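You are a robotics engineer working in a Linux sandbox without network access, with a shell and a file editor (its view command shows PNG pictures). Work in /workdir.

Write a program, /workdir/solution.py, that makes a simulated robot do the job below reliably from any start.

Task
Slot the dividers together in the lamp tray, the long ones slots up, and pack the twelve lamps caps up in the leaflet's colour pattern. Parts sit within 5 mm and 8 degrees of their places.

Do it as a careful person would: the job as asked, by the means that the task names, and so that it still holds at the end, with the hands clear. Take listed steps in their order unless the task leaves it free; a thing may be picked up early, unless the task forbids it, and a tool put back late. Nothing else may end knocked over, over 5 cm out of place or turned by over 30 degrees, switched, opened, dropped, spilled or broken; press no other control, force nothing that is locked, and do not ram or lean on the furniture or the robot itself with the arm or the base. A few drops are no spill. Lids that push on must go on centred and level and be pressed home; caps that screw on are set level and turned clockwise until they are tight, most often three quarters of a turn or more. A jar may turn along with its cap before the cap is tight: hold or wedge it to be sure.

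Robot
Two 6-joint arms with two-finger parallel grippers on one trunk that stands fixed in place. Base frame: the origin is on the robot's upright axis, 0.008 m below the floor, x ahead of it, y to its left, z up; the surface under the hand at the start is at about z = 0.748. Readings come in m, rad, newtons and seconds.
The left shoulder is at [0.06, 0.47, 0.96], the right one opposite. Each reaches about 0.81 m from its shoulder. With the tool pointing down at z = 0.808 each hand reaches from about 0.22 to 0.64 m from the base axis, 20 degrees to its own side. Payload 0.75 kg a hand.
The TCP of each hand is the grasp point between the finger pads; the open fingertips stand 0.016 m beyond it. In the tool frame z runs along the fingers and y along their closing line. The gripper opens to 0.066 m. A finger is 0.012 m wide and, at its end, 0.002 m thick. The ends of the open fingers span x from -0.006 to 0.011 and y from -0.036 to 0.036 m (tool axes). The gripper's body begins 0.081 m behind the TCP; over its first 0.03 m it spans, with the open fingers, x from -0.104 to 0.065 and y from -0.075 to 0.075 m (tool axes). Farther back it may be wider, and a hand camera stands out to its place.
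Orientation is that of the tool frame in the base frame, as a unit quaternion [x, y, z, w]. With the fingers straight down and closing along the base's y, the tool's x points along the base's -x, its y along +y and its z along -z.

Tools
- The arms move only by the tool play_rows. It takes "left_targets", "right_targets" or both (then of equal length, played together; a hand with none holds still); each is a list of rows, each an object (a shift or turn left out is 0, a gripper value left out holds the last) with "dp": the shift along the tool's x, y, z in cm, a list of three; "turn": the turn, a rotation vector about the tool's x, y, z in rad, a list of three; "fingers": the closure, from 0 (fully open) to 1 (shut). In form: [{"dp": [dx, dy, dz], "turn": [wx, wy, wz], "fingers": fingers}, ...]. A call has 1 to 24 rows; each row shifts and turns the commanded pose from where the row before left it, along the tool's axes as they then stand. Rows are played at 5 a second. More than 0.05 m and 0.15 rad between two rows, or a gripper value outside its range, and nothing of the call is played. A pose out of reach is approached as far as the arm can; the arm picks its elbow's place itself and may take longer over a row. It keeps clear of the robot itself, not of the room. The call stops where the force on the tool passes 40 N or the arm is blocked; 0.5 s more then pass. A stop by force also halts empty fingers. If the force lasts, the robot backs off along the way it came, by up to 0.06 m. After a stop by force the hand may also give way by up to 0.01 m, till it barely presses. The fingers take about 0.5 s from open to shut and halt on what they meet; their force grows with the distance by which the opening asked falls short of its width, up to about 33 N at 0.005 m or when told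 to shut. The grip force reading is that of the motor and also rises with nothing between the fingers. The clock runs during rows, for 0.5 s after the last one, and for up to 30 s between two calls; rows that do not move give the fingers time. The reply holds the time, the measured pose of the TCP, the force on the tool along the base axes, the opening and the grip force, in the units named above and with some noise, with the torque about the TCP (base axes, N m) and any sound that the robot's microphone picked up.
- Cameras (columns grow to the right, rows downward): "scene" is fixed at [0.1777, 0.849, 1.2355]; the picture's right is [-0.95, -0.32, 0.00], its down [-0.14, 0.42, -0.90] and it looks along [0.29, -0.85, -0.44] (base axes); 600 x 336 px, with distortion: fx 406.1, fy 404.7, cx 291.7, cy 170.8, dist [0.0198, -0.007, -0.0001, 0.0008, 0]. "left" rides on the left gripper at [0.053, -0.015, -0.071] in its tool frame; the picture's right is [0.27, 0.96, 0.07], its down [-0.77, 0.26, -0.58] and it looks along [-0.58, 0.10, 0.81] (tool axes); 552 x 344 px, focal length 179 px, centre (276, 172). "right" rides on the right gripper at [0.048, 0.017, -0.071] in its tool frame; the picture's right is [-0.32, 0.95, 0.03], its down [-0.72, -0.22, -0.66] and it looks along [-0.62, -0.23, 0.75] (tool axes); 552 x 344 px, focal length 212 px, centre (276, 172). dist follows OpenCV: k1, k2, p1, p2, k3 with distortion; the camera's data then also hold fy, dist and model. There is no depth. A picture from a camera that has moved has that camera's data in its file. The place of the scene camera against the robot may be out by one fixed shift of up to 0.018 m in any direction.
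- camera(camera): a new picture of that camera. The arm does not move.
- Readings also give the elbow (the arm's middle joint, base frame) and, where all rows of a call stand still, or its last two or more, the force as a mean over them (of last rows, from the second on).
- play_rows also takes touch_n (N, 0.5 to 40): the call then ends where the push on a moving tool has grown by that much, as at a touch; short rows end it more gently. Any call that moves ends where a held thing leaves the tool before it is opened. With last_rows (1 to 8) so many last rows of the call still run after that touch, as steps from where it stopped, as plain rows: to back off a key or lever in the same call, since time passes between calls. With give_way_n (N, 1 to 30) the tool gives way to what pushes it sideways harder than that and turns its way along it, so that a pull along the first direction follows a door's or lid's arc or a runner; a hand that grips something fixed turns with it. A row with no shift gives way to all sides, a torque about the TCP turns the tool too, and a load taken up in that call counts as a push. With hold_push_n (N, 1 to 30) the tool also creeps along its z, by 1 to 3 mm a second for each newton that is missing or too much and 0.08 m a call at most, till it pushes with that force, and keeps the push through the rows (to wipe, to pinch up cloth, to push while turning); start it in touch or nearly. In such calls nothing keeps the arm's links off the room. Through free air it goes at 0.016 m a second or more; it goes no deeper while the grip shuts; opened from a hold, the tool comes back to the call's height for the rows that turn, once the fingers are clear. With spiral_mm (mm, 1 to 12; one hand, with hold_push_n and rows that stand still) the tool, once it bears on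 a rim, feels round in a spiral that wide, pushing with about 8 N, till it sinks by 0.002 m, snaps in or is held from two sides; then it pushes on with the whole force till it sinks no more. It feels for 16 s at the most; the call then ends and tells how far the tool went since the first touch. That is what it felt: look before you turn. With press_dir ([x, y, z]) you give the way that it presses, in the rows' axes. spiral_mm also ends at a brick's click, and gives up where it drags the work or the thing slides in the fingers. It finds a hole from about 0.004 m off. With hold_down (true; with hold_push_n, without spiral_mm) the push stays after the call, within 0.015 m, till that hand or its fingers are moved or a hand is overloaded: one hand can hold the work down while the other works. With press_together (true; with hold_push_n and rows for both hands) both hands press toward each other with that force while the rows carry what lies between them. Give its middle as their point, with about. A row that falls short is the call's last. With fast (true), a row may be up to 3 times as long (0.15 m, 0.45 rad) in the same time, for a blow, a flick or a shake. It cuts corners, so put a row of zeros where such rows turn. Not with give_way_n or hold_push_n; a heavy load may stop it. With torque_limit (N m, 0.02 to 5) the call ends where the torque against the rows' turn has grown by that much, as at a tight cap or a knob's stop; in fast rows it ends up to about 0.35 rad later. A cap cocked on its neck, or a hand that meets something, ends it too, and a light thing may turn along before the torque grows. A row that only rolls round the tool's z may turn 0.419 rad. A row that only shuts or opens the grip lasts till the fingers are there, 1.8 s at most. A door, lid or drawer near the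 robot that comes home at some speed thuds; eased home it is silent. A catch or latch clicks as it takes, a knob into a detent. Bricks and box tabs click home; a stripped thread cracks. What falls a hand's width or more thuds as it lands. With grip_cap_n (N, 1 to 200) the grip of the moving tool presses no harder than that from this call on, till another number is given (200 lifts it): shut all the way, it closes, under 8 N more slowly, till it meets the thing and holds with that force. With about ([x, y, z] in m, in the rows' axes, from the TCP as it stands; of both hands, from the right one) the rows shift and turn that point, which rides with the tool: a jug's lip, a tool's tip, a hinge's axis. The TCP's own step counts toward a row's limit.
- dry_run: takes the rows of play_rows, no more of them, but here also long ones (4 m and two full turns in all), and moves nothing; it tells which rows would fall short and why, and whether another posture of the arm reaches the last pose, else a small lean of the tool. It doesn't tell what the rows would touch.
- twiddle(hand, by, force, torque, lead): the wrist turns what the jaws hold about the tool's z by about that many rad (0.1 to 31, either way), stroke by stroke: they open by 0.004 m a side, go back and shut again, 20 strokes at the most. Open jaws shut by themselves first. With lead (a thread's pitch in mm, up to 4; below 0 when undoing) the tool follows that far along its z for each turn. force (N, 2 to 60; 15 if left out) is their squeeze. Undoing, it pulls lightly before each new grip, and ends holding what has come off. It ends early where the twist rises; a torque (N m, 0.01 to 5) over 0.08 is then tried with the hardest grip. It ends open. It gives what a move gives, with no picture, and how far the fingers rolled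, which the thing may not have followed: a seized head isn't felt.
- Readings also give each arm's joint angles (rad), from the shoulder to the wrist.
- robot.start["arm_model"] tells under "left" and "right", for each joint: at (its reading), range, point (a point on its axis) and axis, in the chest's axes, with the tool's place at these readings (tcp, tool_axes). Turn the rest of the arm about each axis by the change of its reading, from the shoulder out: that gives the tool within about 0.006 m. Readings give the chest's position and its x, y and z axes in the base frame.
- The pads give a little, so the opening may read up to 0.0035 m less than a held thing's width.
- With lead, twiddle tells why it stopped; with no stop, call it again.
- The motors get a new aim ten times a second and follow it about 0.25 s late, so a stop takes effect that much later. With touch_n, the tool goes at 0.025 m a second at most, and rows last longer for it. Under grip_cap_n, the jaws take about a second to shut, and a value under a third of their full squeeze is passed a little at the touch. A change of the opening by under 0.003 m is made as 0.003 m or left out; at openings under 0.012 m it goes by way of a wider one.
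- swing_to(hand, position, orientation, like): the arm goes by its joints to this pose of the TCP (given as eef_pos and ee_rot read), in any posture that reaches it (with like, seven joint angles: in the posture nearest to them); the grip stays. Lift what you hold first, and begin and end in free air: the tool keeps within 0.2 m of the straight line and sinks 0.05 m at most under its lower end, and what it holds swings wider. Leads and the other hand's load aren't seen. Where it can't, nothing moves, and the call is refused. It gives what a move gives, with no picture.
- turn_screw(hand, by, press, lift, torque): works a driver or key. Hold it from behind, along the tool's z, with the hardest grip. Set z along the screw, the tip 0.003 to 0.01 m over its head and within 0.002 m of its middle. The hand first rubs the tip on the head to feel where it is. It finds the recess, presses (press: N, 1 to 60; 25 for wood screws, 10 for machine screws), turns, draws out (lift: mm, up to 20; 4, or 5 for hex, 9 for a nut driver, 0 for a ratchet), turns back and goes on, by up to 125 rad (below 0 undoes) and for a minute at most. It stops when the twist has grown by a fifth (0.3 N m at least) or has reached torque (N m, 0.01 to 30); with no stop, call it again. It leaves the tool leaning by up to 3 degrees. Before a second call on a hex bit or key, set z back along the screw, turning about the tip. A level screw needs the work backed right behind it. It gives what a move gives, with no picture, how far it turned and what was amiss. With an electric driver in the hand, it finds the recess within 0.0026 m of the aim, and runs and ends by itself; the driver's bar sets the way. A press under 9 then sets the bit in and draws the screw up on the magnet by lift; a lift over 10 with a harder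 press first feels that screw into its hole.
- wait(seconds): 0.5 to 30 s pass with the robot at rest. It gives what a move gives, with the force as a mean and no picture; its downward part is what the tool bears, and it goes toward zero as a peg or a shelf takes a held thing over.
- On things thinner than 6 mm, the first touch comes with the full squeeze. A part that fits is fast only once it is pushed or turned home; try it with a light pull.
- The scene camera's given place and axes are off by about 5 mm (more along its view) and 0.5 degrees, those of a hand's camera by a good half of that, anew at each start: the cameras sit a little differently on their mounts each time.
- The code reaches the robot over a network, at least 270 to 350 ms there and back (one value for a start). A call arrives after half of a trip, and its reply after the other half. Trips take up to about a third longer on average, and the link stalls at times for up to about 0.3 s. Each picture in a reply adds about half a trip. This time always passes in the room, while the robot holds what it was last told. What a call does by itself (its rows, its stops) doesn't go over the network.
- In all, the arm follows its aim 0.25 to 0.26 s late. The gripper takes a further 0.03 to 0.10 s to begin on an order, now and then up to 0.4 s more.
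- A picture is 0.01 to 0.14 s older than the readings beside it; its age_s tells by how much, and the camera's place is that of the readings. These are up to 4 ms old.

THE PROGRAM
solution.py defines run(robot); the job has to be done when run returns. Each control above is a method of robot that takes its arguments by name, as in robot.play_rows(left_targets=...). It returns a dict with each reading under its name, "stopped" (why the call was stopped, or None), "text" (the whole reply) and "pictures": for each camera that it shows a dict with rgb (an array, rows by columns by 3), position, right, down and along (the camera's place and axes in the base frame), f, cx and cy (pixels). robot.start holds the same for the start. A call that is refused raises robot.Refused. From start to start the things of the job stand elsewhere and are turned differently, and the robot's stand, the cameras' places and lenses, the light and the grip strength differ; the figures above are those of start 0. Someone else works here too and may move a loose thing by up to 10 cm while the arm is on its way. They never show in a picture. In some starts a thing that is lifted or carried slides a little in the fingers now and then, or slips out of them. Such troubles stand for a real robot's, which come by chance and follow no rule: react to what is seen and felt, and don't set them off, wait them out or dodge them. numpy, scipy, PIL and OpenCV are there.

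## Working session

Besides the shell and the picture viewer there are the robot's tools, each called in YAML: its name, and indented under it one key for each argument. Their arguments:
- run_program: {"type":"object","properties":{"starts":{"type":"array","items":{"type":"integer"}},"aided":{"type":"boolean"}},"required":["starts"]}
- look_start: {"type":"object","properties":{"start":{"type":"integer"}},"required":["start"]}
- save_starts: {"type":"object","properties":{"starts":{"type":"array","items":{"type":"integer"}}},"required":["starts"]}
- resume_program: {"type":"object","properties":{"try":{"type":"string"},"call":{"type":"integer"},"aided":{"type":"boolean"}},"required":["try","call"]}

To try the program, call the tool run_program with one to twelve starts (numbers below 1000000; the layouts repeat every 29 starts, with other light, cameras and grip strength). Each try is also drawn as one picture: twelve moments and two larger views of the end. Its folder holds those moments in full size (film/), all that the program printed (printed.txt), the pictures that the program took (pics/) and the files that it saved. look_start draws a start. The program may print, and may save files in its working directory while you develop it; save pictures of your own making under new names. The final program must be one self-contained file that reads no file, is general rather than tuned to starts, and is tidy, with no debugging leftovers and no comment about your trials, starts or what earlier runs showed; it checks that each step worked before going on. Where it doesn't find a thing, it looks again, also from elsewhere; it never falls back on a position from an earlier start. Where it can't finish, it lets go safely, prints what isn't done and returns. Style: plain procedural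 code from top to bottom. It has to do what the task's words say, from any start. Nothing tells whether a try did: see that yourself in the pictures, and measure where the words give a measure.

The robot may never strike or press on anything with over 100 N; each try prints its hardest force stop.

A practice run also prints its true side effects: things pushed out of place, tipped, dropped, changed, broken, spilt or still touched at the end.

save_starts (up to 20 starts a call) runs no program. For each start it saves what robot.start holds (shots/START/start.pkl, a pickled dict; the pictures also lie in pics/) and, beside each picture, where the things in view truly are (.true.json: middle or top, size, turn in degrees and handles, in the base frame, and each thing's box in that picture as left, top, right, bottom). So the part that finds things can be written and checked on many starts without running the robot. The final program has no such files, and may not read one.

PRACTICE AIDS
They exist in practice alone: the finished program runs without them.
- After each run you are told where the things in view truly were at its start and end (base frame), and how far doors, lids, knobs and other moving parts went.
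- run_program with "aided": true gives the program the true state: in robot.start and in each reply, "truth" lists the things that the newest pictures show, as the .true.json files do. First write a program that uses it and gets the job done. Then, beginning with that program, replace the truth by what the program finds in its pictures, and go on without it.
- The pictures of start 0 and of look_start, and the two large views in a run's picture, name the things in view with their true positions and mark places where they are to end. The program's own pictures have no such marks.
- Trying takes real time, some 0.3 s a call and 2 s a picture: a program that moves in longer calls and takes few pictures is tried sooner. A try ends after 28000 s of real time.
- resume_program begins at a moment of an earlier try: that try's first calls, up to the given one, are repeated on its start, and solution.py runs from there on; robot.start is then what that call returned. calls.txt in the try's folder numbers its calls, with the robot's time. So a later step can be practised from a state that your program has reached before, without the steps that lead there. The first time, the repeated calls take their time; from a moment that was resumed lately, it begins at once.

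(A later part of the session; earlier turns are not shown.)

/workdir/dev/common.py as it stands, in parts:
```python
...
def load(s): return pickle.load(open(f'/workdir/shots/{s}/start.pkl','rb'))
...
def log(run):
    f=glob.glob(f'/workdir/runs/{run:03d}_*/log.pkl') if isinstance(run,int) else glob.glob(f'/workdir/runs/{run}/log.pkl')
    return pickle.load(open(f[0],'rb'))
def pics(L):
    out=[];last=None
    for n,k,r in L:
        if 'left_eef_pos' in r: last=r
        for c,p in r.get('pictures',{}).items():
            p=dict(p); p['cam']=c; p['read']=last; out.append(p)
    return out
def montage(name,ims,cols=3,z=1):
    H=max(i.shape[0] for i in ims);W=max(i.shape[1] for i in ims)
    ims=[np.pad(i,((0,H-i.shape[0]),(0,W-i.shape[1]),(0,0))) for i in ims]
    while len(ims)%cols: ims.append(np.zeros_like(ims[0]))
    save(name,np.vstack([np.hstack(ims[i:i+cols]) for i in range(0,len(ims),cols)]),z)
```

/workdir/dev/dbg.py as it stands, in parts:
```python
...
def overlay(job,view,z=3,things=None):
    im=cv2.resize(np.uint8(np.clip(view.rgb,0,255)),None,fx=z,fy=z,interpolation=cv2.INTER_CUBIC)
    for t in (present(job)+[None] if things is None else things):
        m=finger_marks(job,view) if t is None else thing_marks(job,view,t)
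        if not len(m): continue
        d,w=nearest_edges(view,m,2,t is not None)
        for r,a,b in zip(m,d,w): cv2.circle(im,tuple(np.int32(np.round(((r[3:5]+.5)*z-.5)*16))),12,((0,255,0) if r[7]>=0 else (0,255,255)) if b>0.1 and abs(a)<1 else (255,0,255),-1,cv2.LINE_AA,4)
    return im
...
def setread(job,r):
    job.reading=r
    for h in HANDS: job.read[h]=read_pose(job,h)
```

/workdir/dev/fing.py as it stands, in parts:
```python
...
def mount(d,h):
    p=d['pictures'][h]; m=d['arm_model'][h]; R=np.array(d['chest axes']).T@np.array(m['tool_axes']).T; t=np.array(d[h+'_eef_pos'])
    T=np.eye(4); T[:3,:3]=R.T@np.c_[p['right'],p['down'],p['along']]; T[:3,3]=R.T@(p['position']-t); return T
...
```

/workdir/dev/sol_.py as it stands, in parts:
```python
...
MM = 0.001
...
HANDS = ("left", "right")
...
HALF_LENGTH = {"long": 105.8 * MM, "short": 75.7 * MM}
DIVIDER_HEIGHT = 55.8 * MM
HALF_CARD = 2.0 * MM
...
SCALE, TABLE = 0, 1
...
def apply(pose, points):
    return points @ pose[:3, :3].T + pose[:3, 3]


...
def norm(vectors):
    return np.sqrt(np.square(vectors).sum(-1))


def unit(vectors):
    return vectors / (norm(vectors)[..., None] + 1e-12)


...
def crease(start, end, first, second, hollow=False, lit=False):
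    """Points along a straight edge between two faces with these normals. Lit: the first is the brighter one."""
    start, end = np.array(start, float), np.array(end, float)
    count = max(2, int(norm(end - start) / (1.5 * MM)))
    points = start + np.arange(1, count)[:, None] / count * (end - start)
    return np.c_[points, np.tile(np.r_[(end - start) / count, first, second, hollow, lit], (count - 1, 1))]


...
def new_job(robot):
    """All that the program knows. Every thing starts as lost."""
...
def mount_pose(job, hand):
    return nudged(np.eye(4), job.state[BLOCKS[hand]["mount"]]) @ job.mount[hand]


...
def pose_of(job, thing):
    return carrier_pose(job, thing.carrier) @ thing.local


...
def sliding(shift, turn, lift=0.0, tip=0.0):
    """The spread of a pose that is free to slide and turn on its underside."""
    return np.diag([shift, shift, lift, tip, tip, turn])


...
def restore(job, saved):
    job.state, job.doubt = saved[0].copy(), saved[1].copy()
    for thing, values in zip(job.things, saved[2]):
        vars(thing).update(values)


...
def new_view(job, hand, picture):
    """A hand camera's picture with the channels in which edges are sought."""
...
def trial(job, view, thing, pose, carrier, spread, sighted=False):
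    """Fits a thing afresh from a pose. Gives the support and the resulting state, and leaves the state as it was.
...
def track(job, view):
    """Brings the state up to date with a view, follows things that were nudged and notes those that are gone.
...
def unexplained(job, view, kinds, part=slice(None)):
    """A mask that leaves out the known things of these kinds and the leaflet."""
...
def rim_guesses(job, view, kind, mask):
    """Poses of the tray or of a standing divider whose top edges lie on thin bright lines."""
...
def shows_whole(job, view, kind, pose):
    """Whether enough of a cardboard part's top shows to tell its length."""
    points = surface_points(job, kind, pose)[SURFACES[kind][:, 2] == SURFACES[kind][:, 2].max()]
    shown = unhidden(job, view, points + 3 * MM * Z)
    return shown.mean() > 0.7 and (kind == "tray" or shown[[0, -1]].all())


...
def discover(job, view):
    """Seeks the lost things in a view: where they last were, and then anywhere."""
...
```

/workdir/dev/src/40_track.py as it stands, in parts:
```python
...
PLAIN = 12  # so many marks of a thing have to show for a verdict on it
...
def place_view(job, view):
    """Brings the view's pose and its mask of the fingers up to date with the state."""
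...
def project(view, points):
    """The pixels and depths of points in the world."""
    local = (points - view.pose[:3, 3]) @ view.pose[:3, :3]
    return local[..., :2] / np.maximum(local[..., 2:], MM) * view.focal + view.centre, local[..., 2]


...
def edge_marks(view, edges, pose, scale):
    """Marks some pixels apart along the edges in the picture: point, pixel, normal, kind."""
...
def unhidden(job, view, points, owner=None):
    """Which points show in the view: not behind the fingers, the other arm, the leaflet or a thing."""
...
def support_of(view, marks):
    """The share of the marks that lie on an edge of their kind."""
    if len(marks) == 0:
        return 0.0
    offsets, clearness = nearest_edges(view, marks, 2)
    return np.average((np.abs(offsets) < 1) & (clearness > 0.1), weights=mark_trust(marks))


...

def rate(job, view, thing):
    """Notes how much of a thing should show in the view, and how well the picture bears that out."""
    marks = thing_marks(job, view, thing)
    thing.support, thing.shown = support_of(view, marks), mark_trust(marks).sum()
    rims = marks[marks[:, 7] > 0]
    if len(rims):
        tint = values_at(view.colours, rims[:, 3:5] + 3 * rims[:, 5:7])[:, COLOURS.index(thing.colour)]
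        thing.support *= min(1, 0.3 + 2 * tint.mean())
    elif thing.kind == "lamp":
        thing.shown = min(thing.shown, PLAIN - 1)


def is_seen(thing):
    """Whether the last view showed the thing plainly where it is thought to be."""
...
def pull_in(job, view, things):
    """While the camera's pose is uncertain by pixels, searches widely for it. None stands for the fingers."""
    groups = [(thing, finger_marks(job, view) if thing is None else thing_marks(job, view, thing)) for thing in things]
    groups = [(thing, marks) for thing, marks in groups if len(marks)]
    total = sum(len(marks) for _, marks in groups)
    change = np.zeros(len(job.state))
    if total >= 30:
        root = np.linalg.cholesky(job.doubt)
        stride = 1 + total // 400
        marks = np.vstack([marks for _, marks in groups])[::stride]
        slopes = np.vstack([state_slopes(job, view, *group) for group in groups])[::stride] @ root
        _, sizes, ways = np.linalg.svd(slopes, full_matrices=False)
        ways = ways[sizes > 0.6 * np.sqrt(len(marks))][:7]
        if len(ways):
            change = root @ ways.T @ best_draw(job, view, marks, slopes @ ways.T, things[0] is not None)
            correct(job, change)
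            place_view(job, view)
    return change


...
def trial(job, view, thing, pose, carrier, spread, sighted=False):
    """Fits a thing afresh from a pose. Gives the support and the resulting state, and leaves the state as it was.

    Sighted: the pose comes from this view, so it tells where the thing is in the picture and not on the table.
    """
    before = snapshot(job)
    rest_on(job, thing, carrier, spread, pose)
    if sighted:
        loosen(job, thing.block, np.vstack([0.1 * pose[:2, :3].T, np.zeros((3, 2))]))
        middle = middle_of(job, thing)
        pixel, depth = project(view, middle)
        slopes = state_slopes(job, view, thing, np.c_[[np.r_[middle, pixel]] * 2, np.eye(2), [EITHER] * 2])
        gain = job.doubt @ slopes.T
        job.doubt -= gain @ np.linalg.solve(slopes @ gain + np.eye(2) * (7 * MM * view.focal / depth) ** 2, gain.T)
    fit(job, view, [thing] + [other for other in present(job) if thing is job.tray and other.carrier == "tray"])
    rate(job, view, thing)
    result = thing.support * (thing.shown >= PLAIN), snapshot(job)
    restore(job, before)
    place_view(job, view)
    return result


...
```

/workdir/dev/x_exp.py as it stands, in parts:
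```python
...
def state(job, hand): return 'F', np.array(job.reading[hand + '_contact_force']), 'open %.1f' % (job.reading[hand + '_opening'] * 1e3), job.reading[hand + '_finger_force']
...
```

```bash
cd /workdir/dev; cat common.py dbg.py tsurvey.py build.py tplan.py; ls ../runs; ls ../runs/012_start35 ../runs/012_start35/pics; cat ../shots/3/pics/000_scene.true.json | head -c 2500
```

```text
import pickle, json, glob, numpy as np, cv2
def load(s): return pickle.load(open(f'/workdir/shots/{s}/start.pkl','rb'))
def truth(s):
    T={}
    for f in glob.glob(f'/workdir/shots/{s}/pics/*.true.json'):
        for t in json.load(open(f))['things']:
            T[(t['name'],tuple(t.get('centre',t.get('top',[]))))]=t
    return [T[k] for k in sorted(T)]
def save(name,rgb,z=1):
    if z!=1: rgb=cv2.resize(rgb,None,fx=z,fy=z,interpolation=cv2.INTER_CUBIC)
    cv2.imwrite('/workdir/view/'+name,rgb[...,::-1] if rgb.ndim==3 else rgb)
def log(run):
    f=glob.glob(f'/workdir/runs/{run:03d}_*/log.pkl') if isinstance(run,int) else glob.glob(f'/workdir/runs/{run}/log.pkl')
    return pickle.load(open(f[0],'rb'))
def pics(L):
    out=[];last=None
    for n,k,r in L:
        if 'left_eef_pos' in r: last=r
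        for c,p in r.get('pictures',{}).items():
            p=dict(p); p['cam']=c; p['read']=last; out.append(p)
    return out
def montage(name,ims,cols=3,z=1):
    H=max(i.shape[0] for i in ims);W=max(i.shape[1] for i in ims)
    ims=[np.pad(i,((0,H-i.shape[0]),(0,W-i.shape[1]),(0,0))) for i in ims]
    while len(ims)%cols: ims.append(np.zeros_like(ims[0]))
    save(name,np.vstack([np.hstack(ims[i:i+cols]) for i in range(0,len(ims),cols)]),z)
import os; os.environ['OMP_NUM_THREADS']=os.environ['OPENBLAS_NUM_THREADS']='1'
from common import *
import build,time
open('/workdir/dev/sol_.py','w').write(build.source())
import sol_
from sol_ import *
np.set_printoptions(suppress=True,linewidth=220,precision=2)
def overlay(job,view,z=3,things=None):
    im=cv2.resize(np.uint8(np.clip(view.rgb,0,255)),None,fx=z,fy=z,interpolation=cv2.INTER_CUBIC)
    for t in (present(job)+[None] if things is None else things):
        m=finger_marks(job,view) if t is None else thing_marks(job,view,t)
        if not len(m): continue
        d,w=nearest_edges(view,m,2,t is not None)
        for r,a,b in zip(m,d,w): cv2.circle(im,tuple(np.int32(np.round(((r[3:5]+.5)*z-.5)*16))),12,((0,255,0) if r[7]>=0 else (0,255,255)) if b>0.1 and abs(a)<1 else (255,0,255),-1,cv2.LINE_AA,4)
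    return im
def kind_of(n): return 'tray' if 'tray' in n else 'lamp' if 'lamp' in n else n.split()[0]
def setread(job,r):
    job.reading=r
    for h in HANDS: job.read[h]=read_pose(job,h)
from dbg import *
import sys
def run_one(name,verbose=False,upto=17):
    L=log(name); job=new_job(SimpleNamespace(start=L[0][2])); P=pics(L); t0=time.time(); hist=[]; ims=[]; views=[]
    for i,p in list(enumerate(P))[1:upto]:
        setread(job,p['read']); v=new_view(job,p['cam'],p); ok=track(job,v)
        if i>2 and ok: discover(job,v)
        if i>2: hist.append(''.join('%x'%len(present(job,k)) for k in('tray','long','short','lamp'))+('' if ok else '!'))
        if verbose and i>2: ims.append(overlay(job,v,1))
    T=L[0][2].get('truth') or truth(int(name.split('start')[1])%29); E=[]
    for t in T:
        c=[x for x in present(job,kind_of(t['name'])) if x.colour in(None,t['name'].split()[0])]
        E.append(min(((middle_of(job,x)-t['centre']) for x in c),key=norm,default=np.ones(3)))
    E=np.array(E)*1e3; A=np.c_[np.ones(len(T)),[t['centre'][:2] for t in T]]; R=E-A@np.linalg.lstsq(A,E,rcond=None)[0]
    print(name,'%.0fs'%(time.time()-t0),' '.join(hist),'| mean',E.mean(0),'res %.1f'%norm(R).max(),'scale %.3f/%.3f'%(job.state[0],max(t['size'][0] for t in T)/.221),'min sight',min(t.sightings for t in job.things))
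    if verbose: montage('a.png',ims,3,1)
    return job,P
if __name__=='__main__':
    for n in sys.argv[1:]: run_one(n.strip('/').split('/')[-1],len(sys.argv)==2)
import glob,sys
def source(extra=()):
    return '\n\n'.join(open(f).read() for f in sorted(glob.glob('/workdir/dev/src/*.py'))+['/workdir/dev/'+e for e in extra])
if __name__=='__main__':
    open('/workdir/solution.py','w').write(source(sys.argv[1:]))
from dbg import *
import sys
LEAF=pickle.load(open('leaf.pkl','rb'))
def truth_job(s,seed=0):
    S=load(s); job=new_job(SimpleNamespace(start=S)); T=truth(s); job.state[TABLE]=min(t['foot_top_z'][0] for t in T); job.state[SCALE]=sc=max(t['size'][0] for t in T)/.221
    rng=np.random.default_rng(seed+s)
    for h in HANDS: job.state[BLOCKS[h]['base']]=rng.normal(size=6)*.006; job.state[BLOCKS[h]['joints']]=rng.normal(size=6)*ARM_DOUBT[6:12]*.8
    for t in T:
        th=new_thing(job,kind_of(t['name']),t['name'].split()[0] if kind_of(t['name'])=='lamp' else None,rigid([*t['centre'][:2],t['foot_top_z'][0]],np.radians(t['yaw'])*Z)); enrol(job,th,sliding(.001,.01))
        if th.kind=='tray':
            job.tray=th
            if th.local[0,1]<0: th.local=th.local@rigid(turn=np.pi*Z)
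        if th.kind in HALF_LENGTH: job.fixtures.append(solid(sc*np.array([[[-.7*HALF_LENGTH[th.kind],-.026,-.005],[.7*HALF_LENGTH[th.kind],.026,.02]]]),pose_of(job,th)))
    x,y,a,W,H,t=LEAF[s]
    if .38<W<.5 and t<1.2: job.fixtures.append(solid(np.array([[[0,-W/2,0],[.15,W/2,H]]]),rigid([x,y,job.state[TABLE]],a*Z)@rigid(turn=np.pi/6*Y)))
    for c in COLOURS:
        while sum(t.colour==c for t in job.things)<4:
            p=np.r_[rng.uniform(.28,.68),rng.uniform(-.55,.55),job.state[TABLE]]
            if min(distances(o,p[None]+.02*Z)[0] for o in room_of(job)[1:])>.045 and not over_tray(job,p) and remoteness(job,rigid(p))<.74: enrol(job,new_thing(job,'lamp',c,rigid(p)),sliding(.001,.01))
    job.pattern=[[dict(zip('RYB',COLOURS))[c] for c in r] for r in('BRYB','YBRY','RYBR')]
    job.ground=cv2.convexHull(np.float32(1000*np.vstack([surface_points(job,t.kind,pose_of(job,t))[:,:2] if t.kind!='lamp' else pose_of(job,t)[None,:2,3] for t in job.things])))
    return job
def tilt(T): return np.degrees(np.arccos(min(1,-T[2,2])))*np.sign(-T[2,0])
if __name__=='__main__':
  for s in (map(int,sys.argv[1:])):
    job=truth_job(s%29,s//29*100); out=[]; t0=time.time(); n=0
    if [len(present(job,k)) for k in('long','short')]!=[2,3]: print(s,'incomplete'); continue
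    while any(occupant(job,x) is None for x in seats_of(job)) and n<32:
        m=plan_next(job); n+=1
        if m is None: out.append('STUCK'); break
        out.append('%s%s%s%d%s%s'%({'lamp':'','long':'L','short':'S'}[m.thing.kind],m.hand[0],'>' if m.swap else '',round(tilt(m.put)),'*' if m.seat is None else '','' if m.margin>=AMPLE-1e-6 else '(%.0f)'%(m.margin*1e3)))
        rest_on(job,m.thing,'table' if m.seat is None else 'tray',sliding(.001,.01),m.goal)
    print(s,n,'%.0fs'%(time.time()-t0),' '.join(out),flush=True)
002_start1
004_start0
005_start0
006_start0
007_start0
008_start0
009_start1
009_start2
010_start8
011_start8
012_start31
012_start35
012_start38
012_start42
012_start44
012_start49
012_start51
012_start55
../runs/012_start35:
calls.txt
film
film.png
log.pkl
out.txt
pics
printed.txt
solution.py

../runs/012_start35/pics:
000_left.json
000_left.png
000_right.json
000_right.png
000_scene.json
000_scene.png
006_left.json
006_left.png
009_left.json
009_left.png
011_left.json
011_left.png
014_left.json
014_left.png
016_left.json
016_left.png
019_left.json
019_left.png
021_left.json
021_left.png
025_right.json
025_right.png
028_right.json
028_right.png
030_right.json
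030_right.png
033_right.json
033_right.png
035_right.json
035_right.png
038_right.json
038_right.png
040_right.json
040_right.png
{"time_s": 0.0, "things": [{"name": "lamp tray", "centre": [0.509, -0.053, 0.763], "size": [0.223, 0.162, 0.05], "yaw": 176.0, "tilt": 0, "foot_top_z": [0.737, 0.788], "box": [282, 156, 391, 212]}, {"name": "long divider", "centre": [0.294, 0.311, 0.771], "size": [0.213, 0.004, 0.056], "yaw": -66.0, "tilt": 0, "foot_top_z": [0.742, 0.799], "box": [211, 119, 248, 155]}, {"name": "long divider", "centre": [0.333, 0.328, 0.771], "size": [0.213, 0.004, 0.056], "yaw": -66.0, "tilt": 0, "foot_top_z": [0.742, 0.799], "box": [224, 116, 260, 152]}, {"name": "short divider", "centre": [0.363, -0.315, 0.771], "size": [0.153, 0.004, 0.056], "yaw": 93.0, "tilt": 0, "foot_top_z": [0.742, 0.799], "box": [284, 215, 310, 291]}, {"name": "short divider", "centre": [0.406, -0.313, 0.771], "size": [0.153, 0.004, 0.056], "yaw": 93.0, "tilt": 0, "foot_top_z": [0.742, 0.799], "box": [306, 212, 336, 286]}, {"name": "short divider", "centre": [0.448, -0.311, 0.771], "size": [0.153, 0.004, 0.056], "yaw": 93.0, "tilt": 0, "foot_top_z": [0.742, 0.799], "box": [327, 208, 361, 281]}, {"name": "yellow lamp", "centre": [0.43, 0.174, 0.79], "size": [0.044, 0.044, 0.106], "yaw": -39.0, "tilt": 0, "foot_top_z": [0.737, 0.843], "box": [274, 122, 290, 161]}, {"name": "blue lamp", "centre": [0.536, -0.185, 0.79], "size": [0.044, 0.044, 0.106], "yaw": 105.0, "tilt": 0, "foot_top_z": [0.737, 0.843], "box": [353, 170, 375, 222]}, {"name": "red lamp", "centre": [0.598, 0.137, 0.79], "size": [0.044, 0.044, 0.106], "yaw": -111.0, "tilt": 0, "foot_top_z": [0.737, 0.843], "box": [336, 121, 352, 158]}, {"name": "yellow lamp", "centre": [0.502, -0.476, 0.79], "size": [0.044, 0.044, 0.106],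 "yaw": -73.0, "tilt": 0, "foot_top_z": [0.737, 0.843], "box": [395, 256, 429, 326]}, {"name": "blue lamp", "centre": [0.507, -0.34, 0.79], "size": [0.044, 0.044, 0.106], "yaw": 98.0, "tilt": 0, "foot_top_z": [0.737, 0.843], "box": [365, 209, 393, 269]}, {"name": "red lamp", "centre": [0.502, 0.517, 0.79], "size": [0.044, 0.044, 0.106], "yaw": 167.0, "tilt": 0, "foot_top_z": [0.737, 0.843], "box": [278, 91, 291, 122]}, {"name": "yellow lamp", "centre": [0.43, 0.411, 0.79], "size": [0.044, 0.044, 0.106], "yaw": -142.0, "tilt": 0, "foot_top_z": [0.737, 0.843], "box": [262, 100, 276, 134]}, {"name": "blue lamp", "centre": [0.468, 0.226, 0.79], "size": [0.044, 0.044, 0.106], "yaw": 178.0, "tilt": 0, "foot_top_z": [0.737, 0.843], "box": [286, 115, 299, 153]}, {"name": "red lamp", "centre": [0.567, 0.226, 0.79], "size": [0.0
```

View /workdir/start0/pics/000_scene.png

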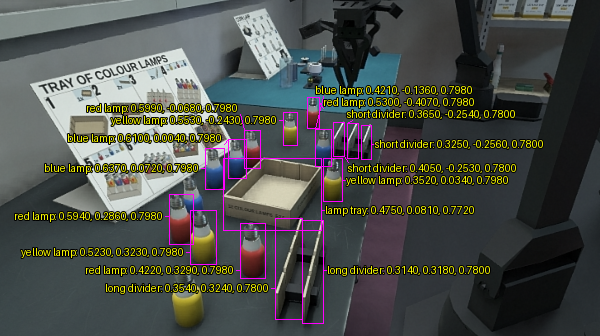

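```bash
cd /workdir/dev; python3 - <<'E'
import re
s=open('src/40_track.py').read()
s=s.replace("""        _, sizes, ways = np.linalg.svd(slopes, full_matrices=False)
        ways = ways[sizes > 0.6 * np.sqrt(len(marks))][:7]
""","""        sizes, ways = np.linalg.eigh(slopes.T @ slopes / len(marks) + np.eye(len(root)))
        ways = ways.T[sizes > 1.36][-7:]
""")
open('src/40_track.py','w').write(s)
E
(python3 tsurvey.py ../runs/012_start3* ../runs/012_start42 > /tmp/a.txt 2>&1 &) ; python3 tsurvey.py ../runs/012_start44 ../runs/012_start49 ../runs/012_start5*; sleep 5; cat /tmp/a.txt
```

```text
012_start44 18s 1213 1236 123b 123b 123b 123b 123b 123c 113c 113c 113c 113c 113c 113c | mean [-16.71  -3.35  -0.47] res 37.3 scale 1.036/1.041 min sight 1
012_start49 30s 1203 1219 121a 121a 111a 111a 111a 113c 113c 113c 113c 113c 113c 113c | mean [-2.08 -2.55  1.15] res 41.8 scale 1.076/1.081 min sight 0
012_start51 29s 0002 0005 0007 0007 0007 0007 0007 000a 000c 000c 000c 000c 100c 100c | mean [314.88 309.33 314.46] res 1171.4 scale 1.073/1.077 min sight 0
012_start55 18s 1203 1228 122b 122b 122b 122b 122b 122b 123c 123c 123c 123c 123c 123c | mean [ 1.13  2.96 -0.62] res 34.8 scale 0.973/0.977 min sight 2
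012_start31 11s 1204 1239 123b 123b 123b 123b 123b 123c 123c 123c 123c 123c 123c 123c | mean [-3.75 -8.29  2.19] res 0.9 scale 0.951/0.955 min sight 2
012_start35 10s 1205 123b 123c 123c 123c 123c 123c 123c 123c 123c 123c 123c 123c 123c | mean [ 2.92 13.1   2.12] res 39.0 scale 1.067/1.072 min sight 3
012_start38 17s 0003 1219 121b 121b 121b 121b 121b 123c 123c 123c 123c 123c 123c 123c | mean [ 1.58 -1.34 -1.16] res 1.5 scale 0.937/0.941 min sight 1
012_start42 25s 0003 0008 000b 000b 000b 000b 000b 000b! 120c 120c 120c 120c 120c 120c | mean [191.55 196.93 188.61] res 914.8 scale 1.051/1.054 min sight 0
```

```bash
cd /workdir/dev; python3 tsurvey.py ../runs/012_start42
```

```text
012_start42 24s 0003 0008 000b 000b 000b 000b 000b 000b! 120c 120c 120c 120c 120c 120c | mean [191.55 196.93 188.61] res 914.8 scale 1.051/1.054 min sight 0
```

View /workdir/view/a.png

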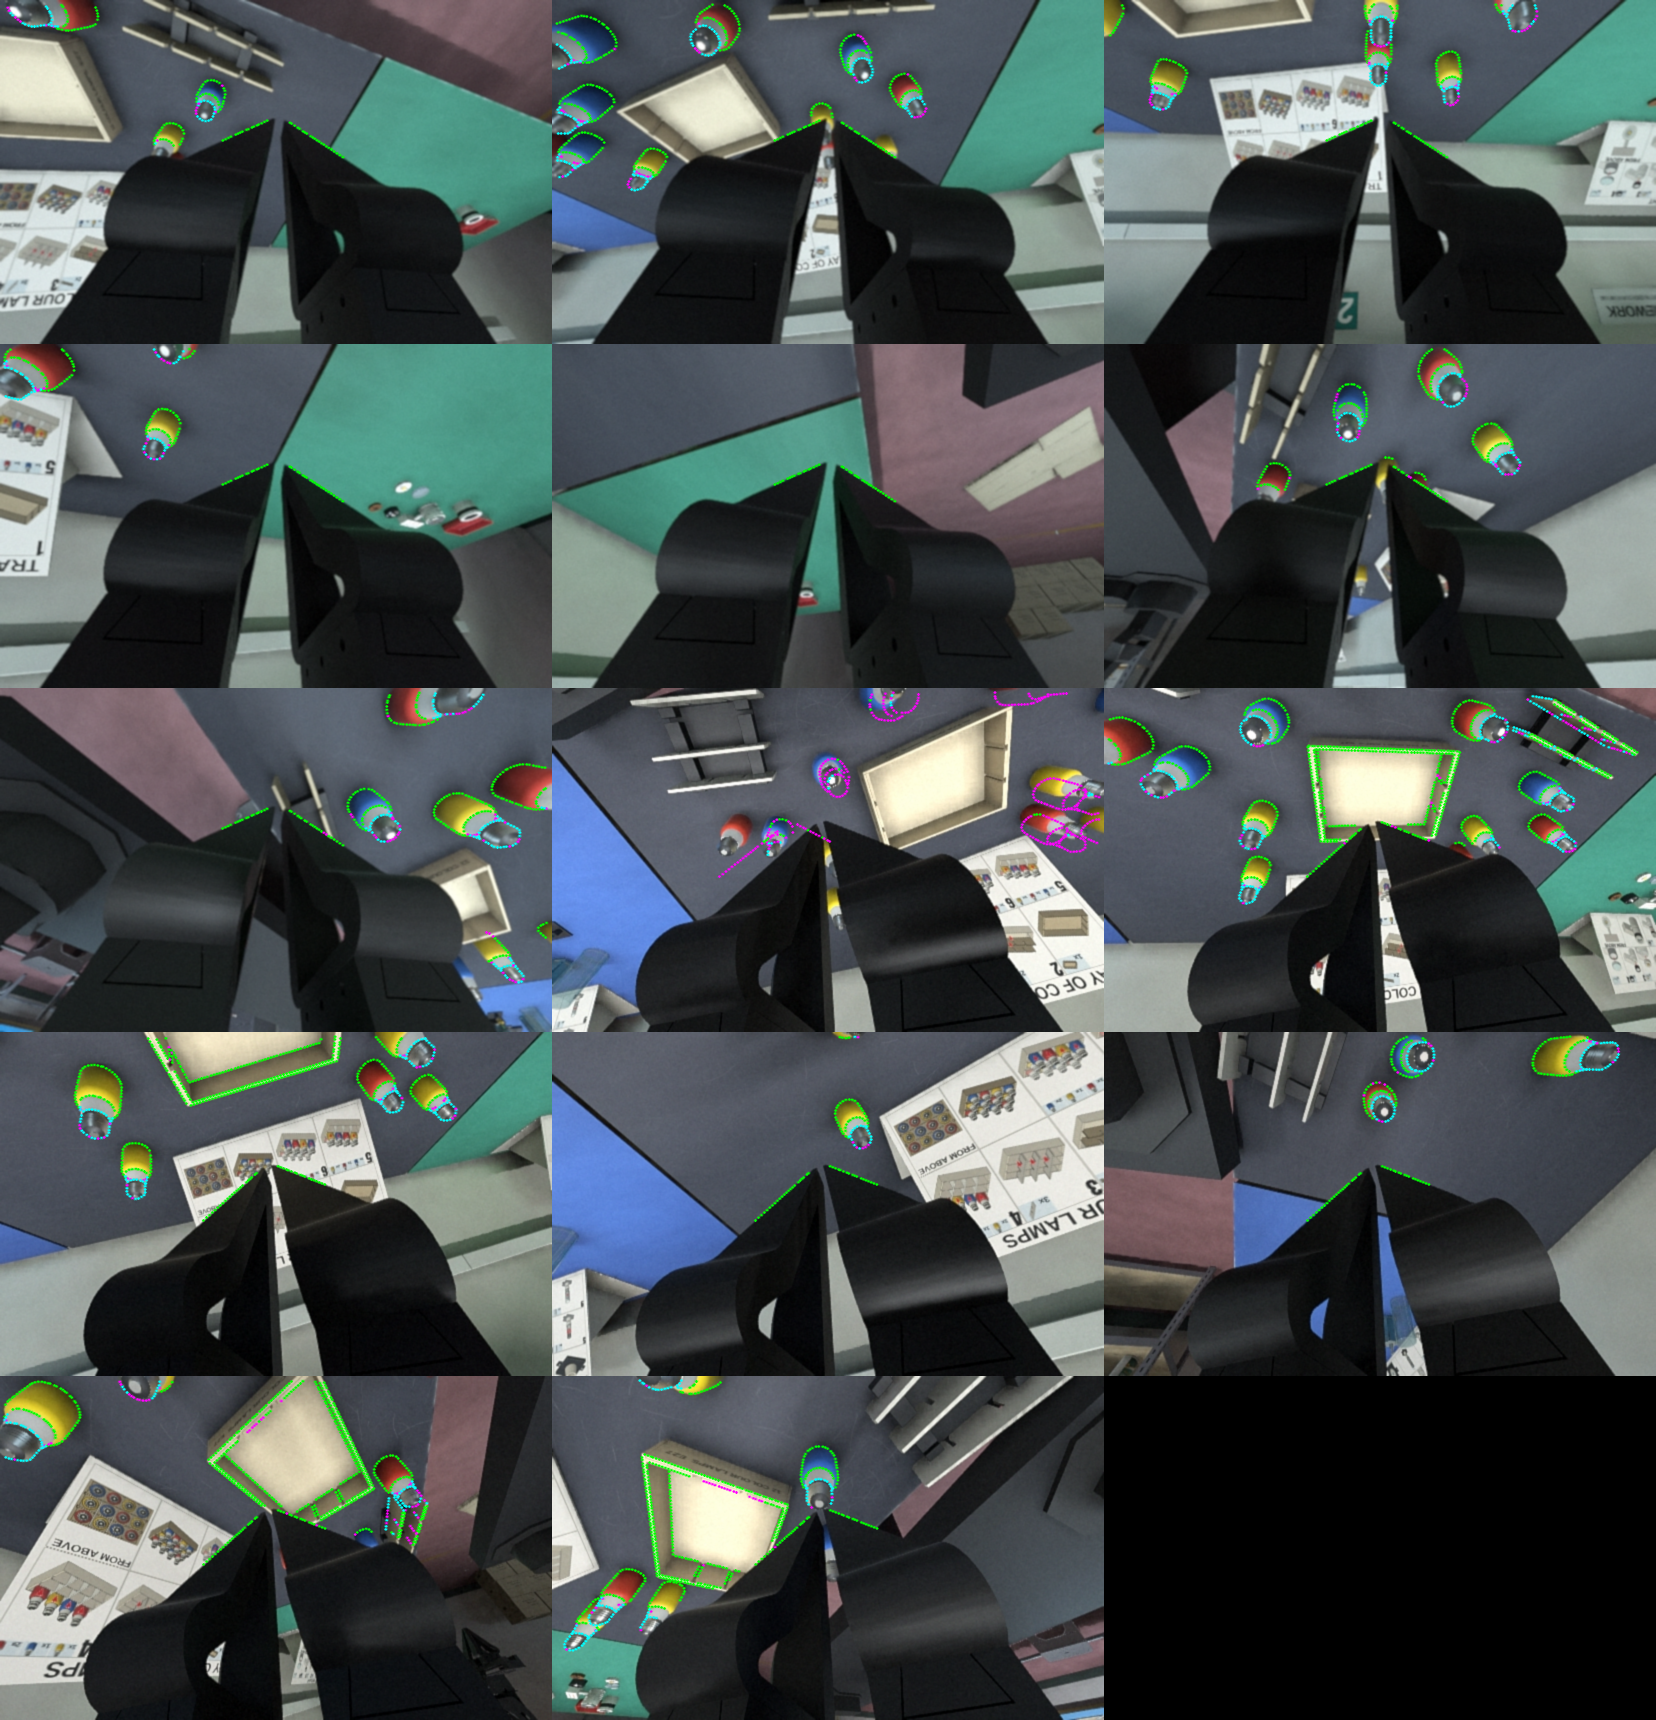

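```bash
cd /workdir/dev; python3 - <<'E'
s=open('src/40_track.py').read()
s=s.replace('''def rate(job, view, thing):''','''def end_support(job, view, divider):
    """How well the picture bears out that a divider's top edge runs up to its ends and no farther."""
    pose, scale, least = pose_of(job, divider), job.state[SCALE], 1.0
    for end, way in product((-1, 1), (-1, 1)):
        tip = np.array([end * HALF_LENGTH[divider.kind], 0, DIVIDER_HEIGHT])
        pixels = project(view, apply(pose, scale * np.array([tip, tip + MM * X])))[0]
        pace = end * way * MM * X / np.clip(norm(pixels[1] - pixels[0]), 0.5, 1.2)
        edges = [crease(corner + 2 * pace, corner + 14 * pace, unit(tip - corner), 0 * Z)[:, :10]
                 for corner in (tip - HALF_CARD * Y, tip + HALF_CARD * Y)]
        marks = edge_marks(view, np.vstack(edges), pose, scale)
        marks = marks[unhidden(job, view, marks[:, :3], divider)]
        if len(marks) >= 3:
            least = min(least, abs((way > 0) - support_of(view, marks)))
    return least


def rate(job, view, thing):''')
s=s.replace('''        thing.shown = min(thing.shown, PLAIN - 1)
''','''        thing.shown = min(thing.shown, PLAIN - 1)
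    elif thing.kind in HALF_LENGTH and thing.carrier == "table" and len(marks):
        thing.support = min(thing.support, 0.3 + end_support(job, view, thing))
''')
s=s.replace('''        restore(job, before)
        return False''','''        restore(job, before)
        place_view(job, view)
        return False''')
open('src/40_track.py','w').write(s)
E
cat > ts.sh <<'E'
ls -d ../runs/$1_* | xargs -P2 -n2 python3 tsurvey.py | sort
E
sh ts.sh 012; python3 tsurvey.py ../runs/012_start51
```

```text
012_start31 13s 1204 1239 123b 123b 123b 123b 123b 123c 123c 123c 123c 123c 123c 123c | mean [-3.75 -8.29  2.19] res 0.9 scale 0.951/0.955 min sight 2
012_start35 21s 1205 122b 122c 122c 122c 122c 122c 123c 123c 123c 123c 123c 123c 123c | mean [ 5.35 13.01  2.11] res 1.1 scale 1.067/1.072 min sight 3
012_start38 21s 0003 1219 121b 121b 121b 121b 121b 123c 123c 123c 123c 123c 123c 123c | mean [ 1.58 -1.34 -1.16] res 1.5 scale 0.937/0.941 min sight 1
012_start42 30s 0003 0008 000b 000b 000b 000b 000b 000b! 120c 120c 120c 120c 120c 120c | mean [191.55 196.93 188.61] res 914.8 scale 1.051/1.054 min sight 0
012_start44 15s 1103 1236 123b 123b 123b 123b 123b 123c 123c 123c 123c 123c 123c 123c | mean [-2.23 -2.47 -0.48] res 1.4 scale 1.036/1.041 min sight 1
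012_start49 21s 1103 1209 120a 120a 120a 120a 120a 123c 123c 123c 123c 123c 123c 123c | mean [-3.08 -4.58  0.68] res 4.7 scale 1.075/1.081 min sight 1
012_start51 28s 0002 0005 0007 0007 0007 0007 0007 000a 000c 000c 000c 000c 100c 100c | mean [314.88 309.33 314.46] res 1171.4 scale 1.073/1.077 min sight 0
012_start55 17s 1203 1228 122b 122b 122b 122b 122b 122b 123c 123c 123c 123c 123c 123c | mean [ 3.56  3.71 -0.72] res 1.0 scale 0.973/0.977 min sight 2
012_start51 26s 0002 0005 0007 0007 0007 0007 0007 000a 000c 000c 000c 000c 100c 100c | mean [314.88 309.33 314.46] res 1171.4 scale 1.073/1.077 min sight 0
```

View /workdir/view/a.png

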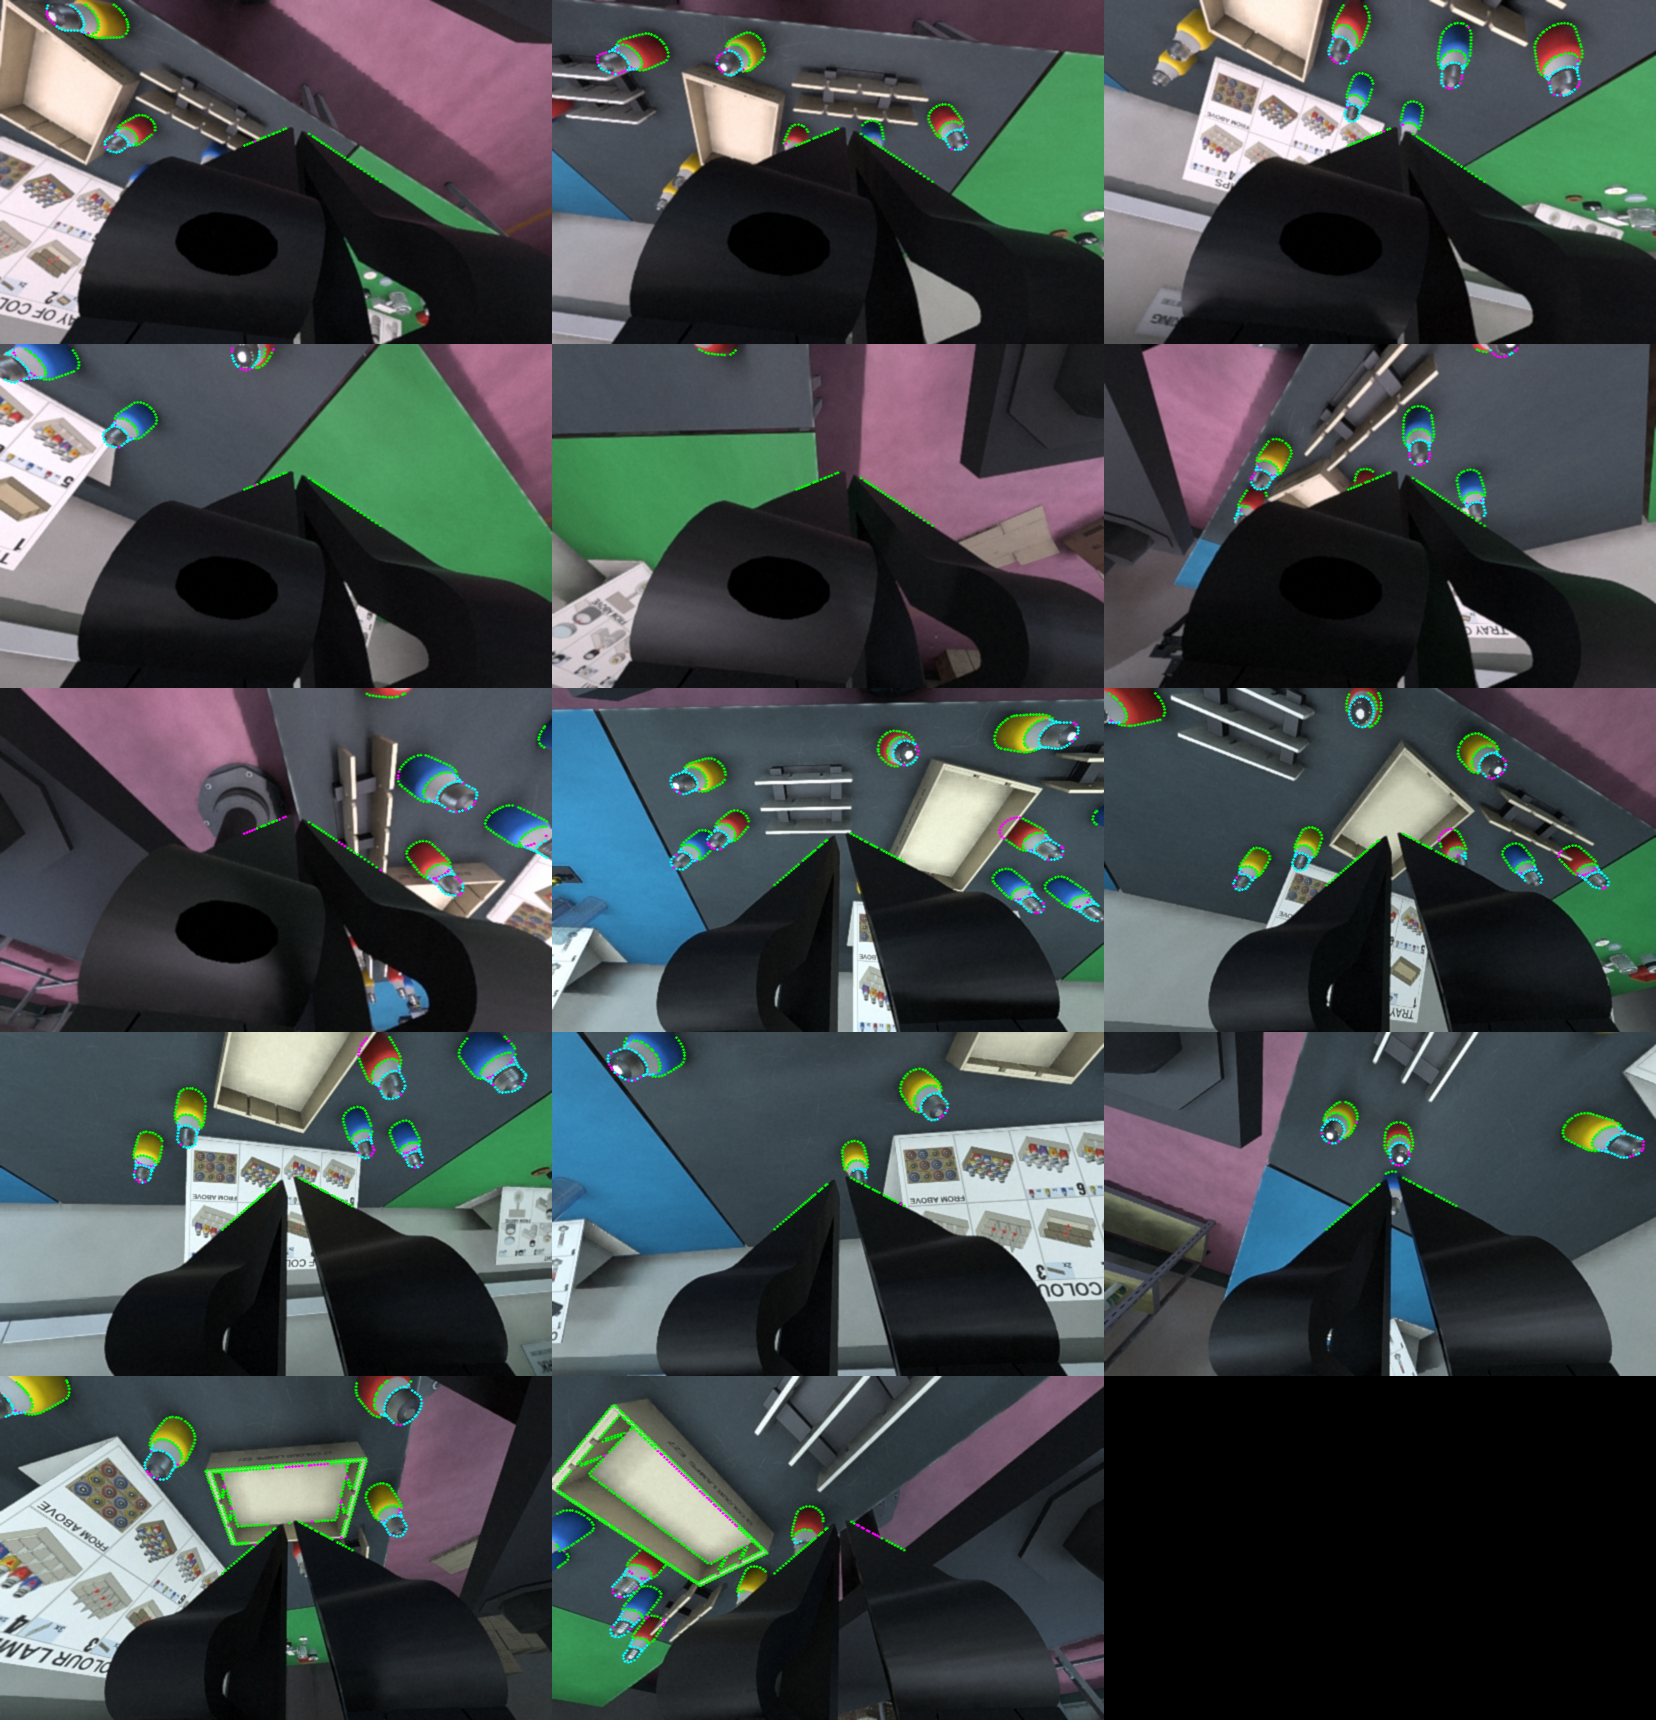

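```bash
cd /workdir/dev; cat > t2.py <<'E'
from dbg import *
import sys
for name in ('012_start51','012_start42'):
    L=log(name); job=new_job(SimpleNamespace(start=L[0][2])); P=pics(L)
    T=[t for t in L[0][2]['truth'] if 'tray' in t['name']]; print(T)
    for i,p in list(enumerate(P))[1:13]:
        setread(job,p['read']); v=new_view(job,p['cam'],p); ok=track(job,v)
        if i>2 and ok:
            if job.tray.lost:
              for pose in rim_guesses(job,v,'tray',unexplained(job,v,['tray'])):
                print(i-2,pose[:2,3]*1e3,'%.0f'%np.degrees(np.arctan2(pose[1,0],pose[0,0])),shows_whole(job,v,'tray',pose),'%.2f'%trial(job,v,job.tray,pose,'table',sliding(0,.05),True)[0], job.state[:2])
            discover(job,v)
ims=[]
for n in (51,42,49):
    L=log('012_start%d'%n); ims+=[L[0][2]['pictures'][h]['rgb'] for h in HANDS]
montage('a.png',ims,3,.6)
E
python3 t2.py
```

```text
[{'name': 'lamp tray', 'centre': [0.511, -0.105, 0.758], 'size': [0.238, 0.174, 0.054], 'yaw': -25.0, 'tilt': 0, 'foot_top_z': [0.731, 0.785]}]
1 [480. -60.] 153 False 0.85 [1.   0.74]
2 [ 510. -105.] 156 False 0.91 [1.06 0.74]
3 [ 517.5 -110. ] 156 False 0.95 [1.07 0.74]
8 [ 510.  -107.5] 153 False 0.97 [1.07 0.73]
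9 [ 510.  -112.5] 153 False 0.98 [1.07 0.73]
10 [ 517.5 -112.5] 153 False 1.00 [1.07 0.74]
[{'name': 'lamp tray', 'centre': [0.458, -0.106, 0.768], 'size': [0.233, 0.17, 0.053], 'yaw': -89.0, 'tilt': 0, 'foot_top_z': [0.742, 0.795]}]
2 [472.5 -95. ] 93 False 0.90 [1.05 0.74]
10 [470. -90.] 93 False 0.99 [1.05 0.74]
```

View /workdir/view/a.png

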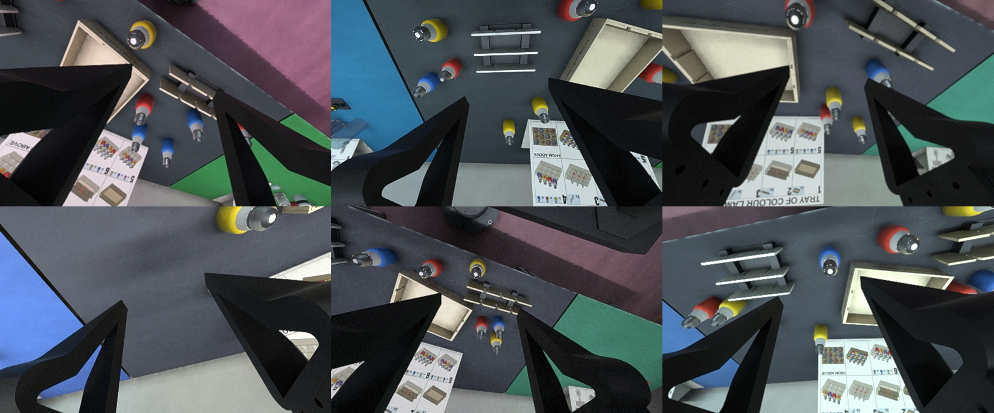

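```bash
cd /workdir/dev; cat > t2.py <<'E'
from dbg import *
ims=[]
for name in ('012_start51','012_start42'):
    L=log(name); job=new_job(SimpleNamespace(start=L[0][2])); P=pics(L)
    for i,p in list(enumerate(P))[1:12]:
        setread(job,p['read']); v=new_view(job,p['cam'],p); ok=track(job,v)
        if i in (1,3,10):
            im=overlay(job,v,1); e=cv2.morphologyEx(v.fingers,cv2.MORPH_GRADIENT,np.ones((2,2))); im[e>0]=(255,0,0); ims.append(im)
    print([mount_pose(job,h)[:3,3]*1e3 for h in HANDS])
montage('a.png',ims,3,.8)
M=[];F=[]
for s in range(29):
    S=load(s); job=new_job(SimpleNamespace(start=S))
    for h in HANDS:
        m=job.mount[h]; f=S['pictures'][h]['f']; top=m[:3,:3]@[0,-172/f,1]
        M.append(np.r_[m[:3,3]*1e3,f,np.degrees(np.arctan2(-m[0,2],m[2,2])),np.degrees(np.arctan2(-top[0],top[2])),np.degrees(np.arctan2(m[0,3]-.008,.017-m[2,3]))])
M=np.array(M); print(M.min(0),M.mean(0),M.max(0),sep='\n')
E
python3 t2.py
```

```text
[array([ 42.63, -18.75, -65.2 ]), array([ 56.2 ,  10.53, -69.48])]
[array([ 50.07,  -8.25, -73.38]), array([ 52.31,  14.49, -73.1 ])]
[ 45.84 -19.1  -73.94 179.    30.06 -11.13  23.44]
[ 51.1    0.05 -70.33 203.55  36.02  -3.23  26.26]
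[ 57.82  18.44 -67.73 225.    40.73   4.26  29.09]
```

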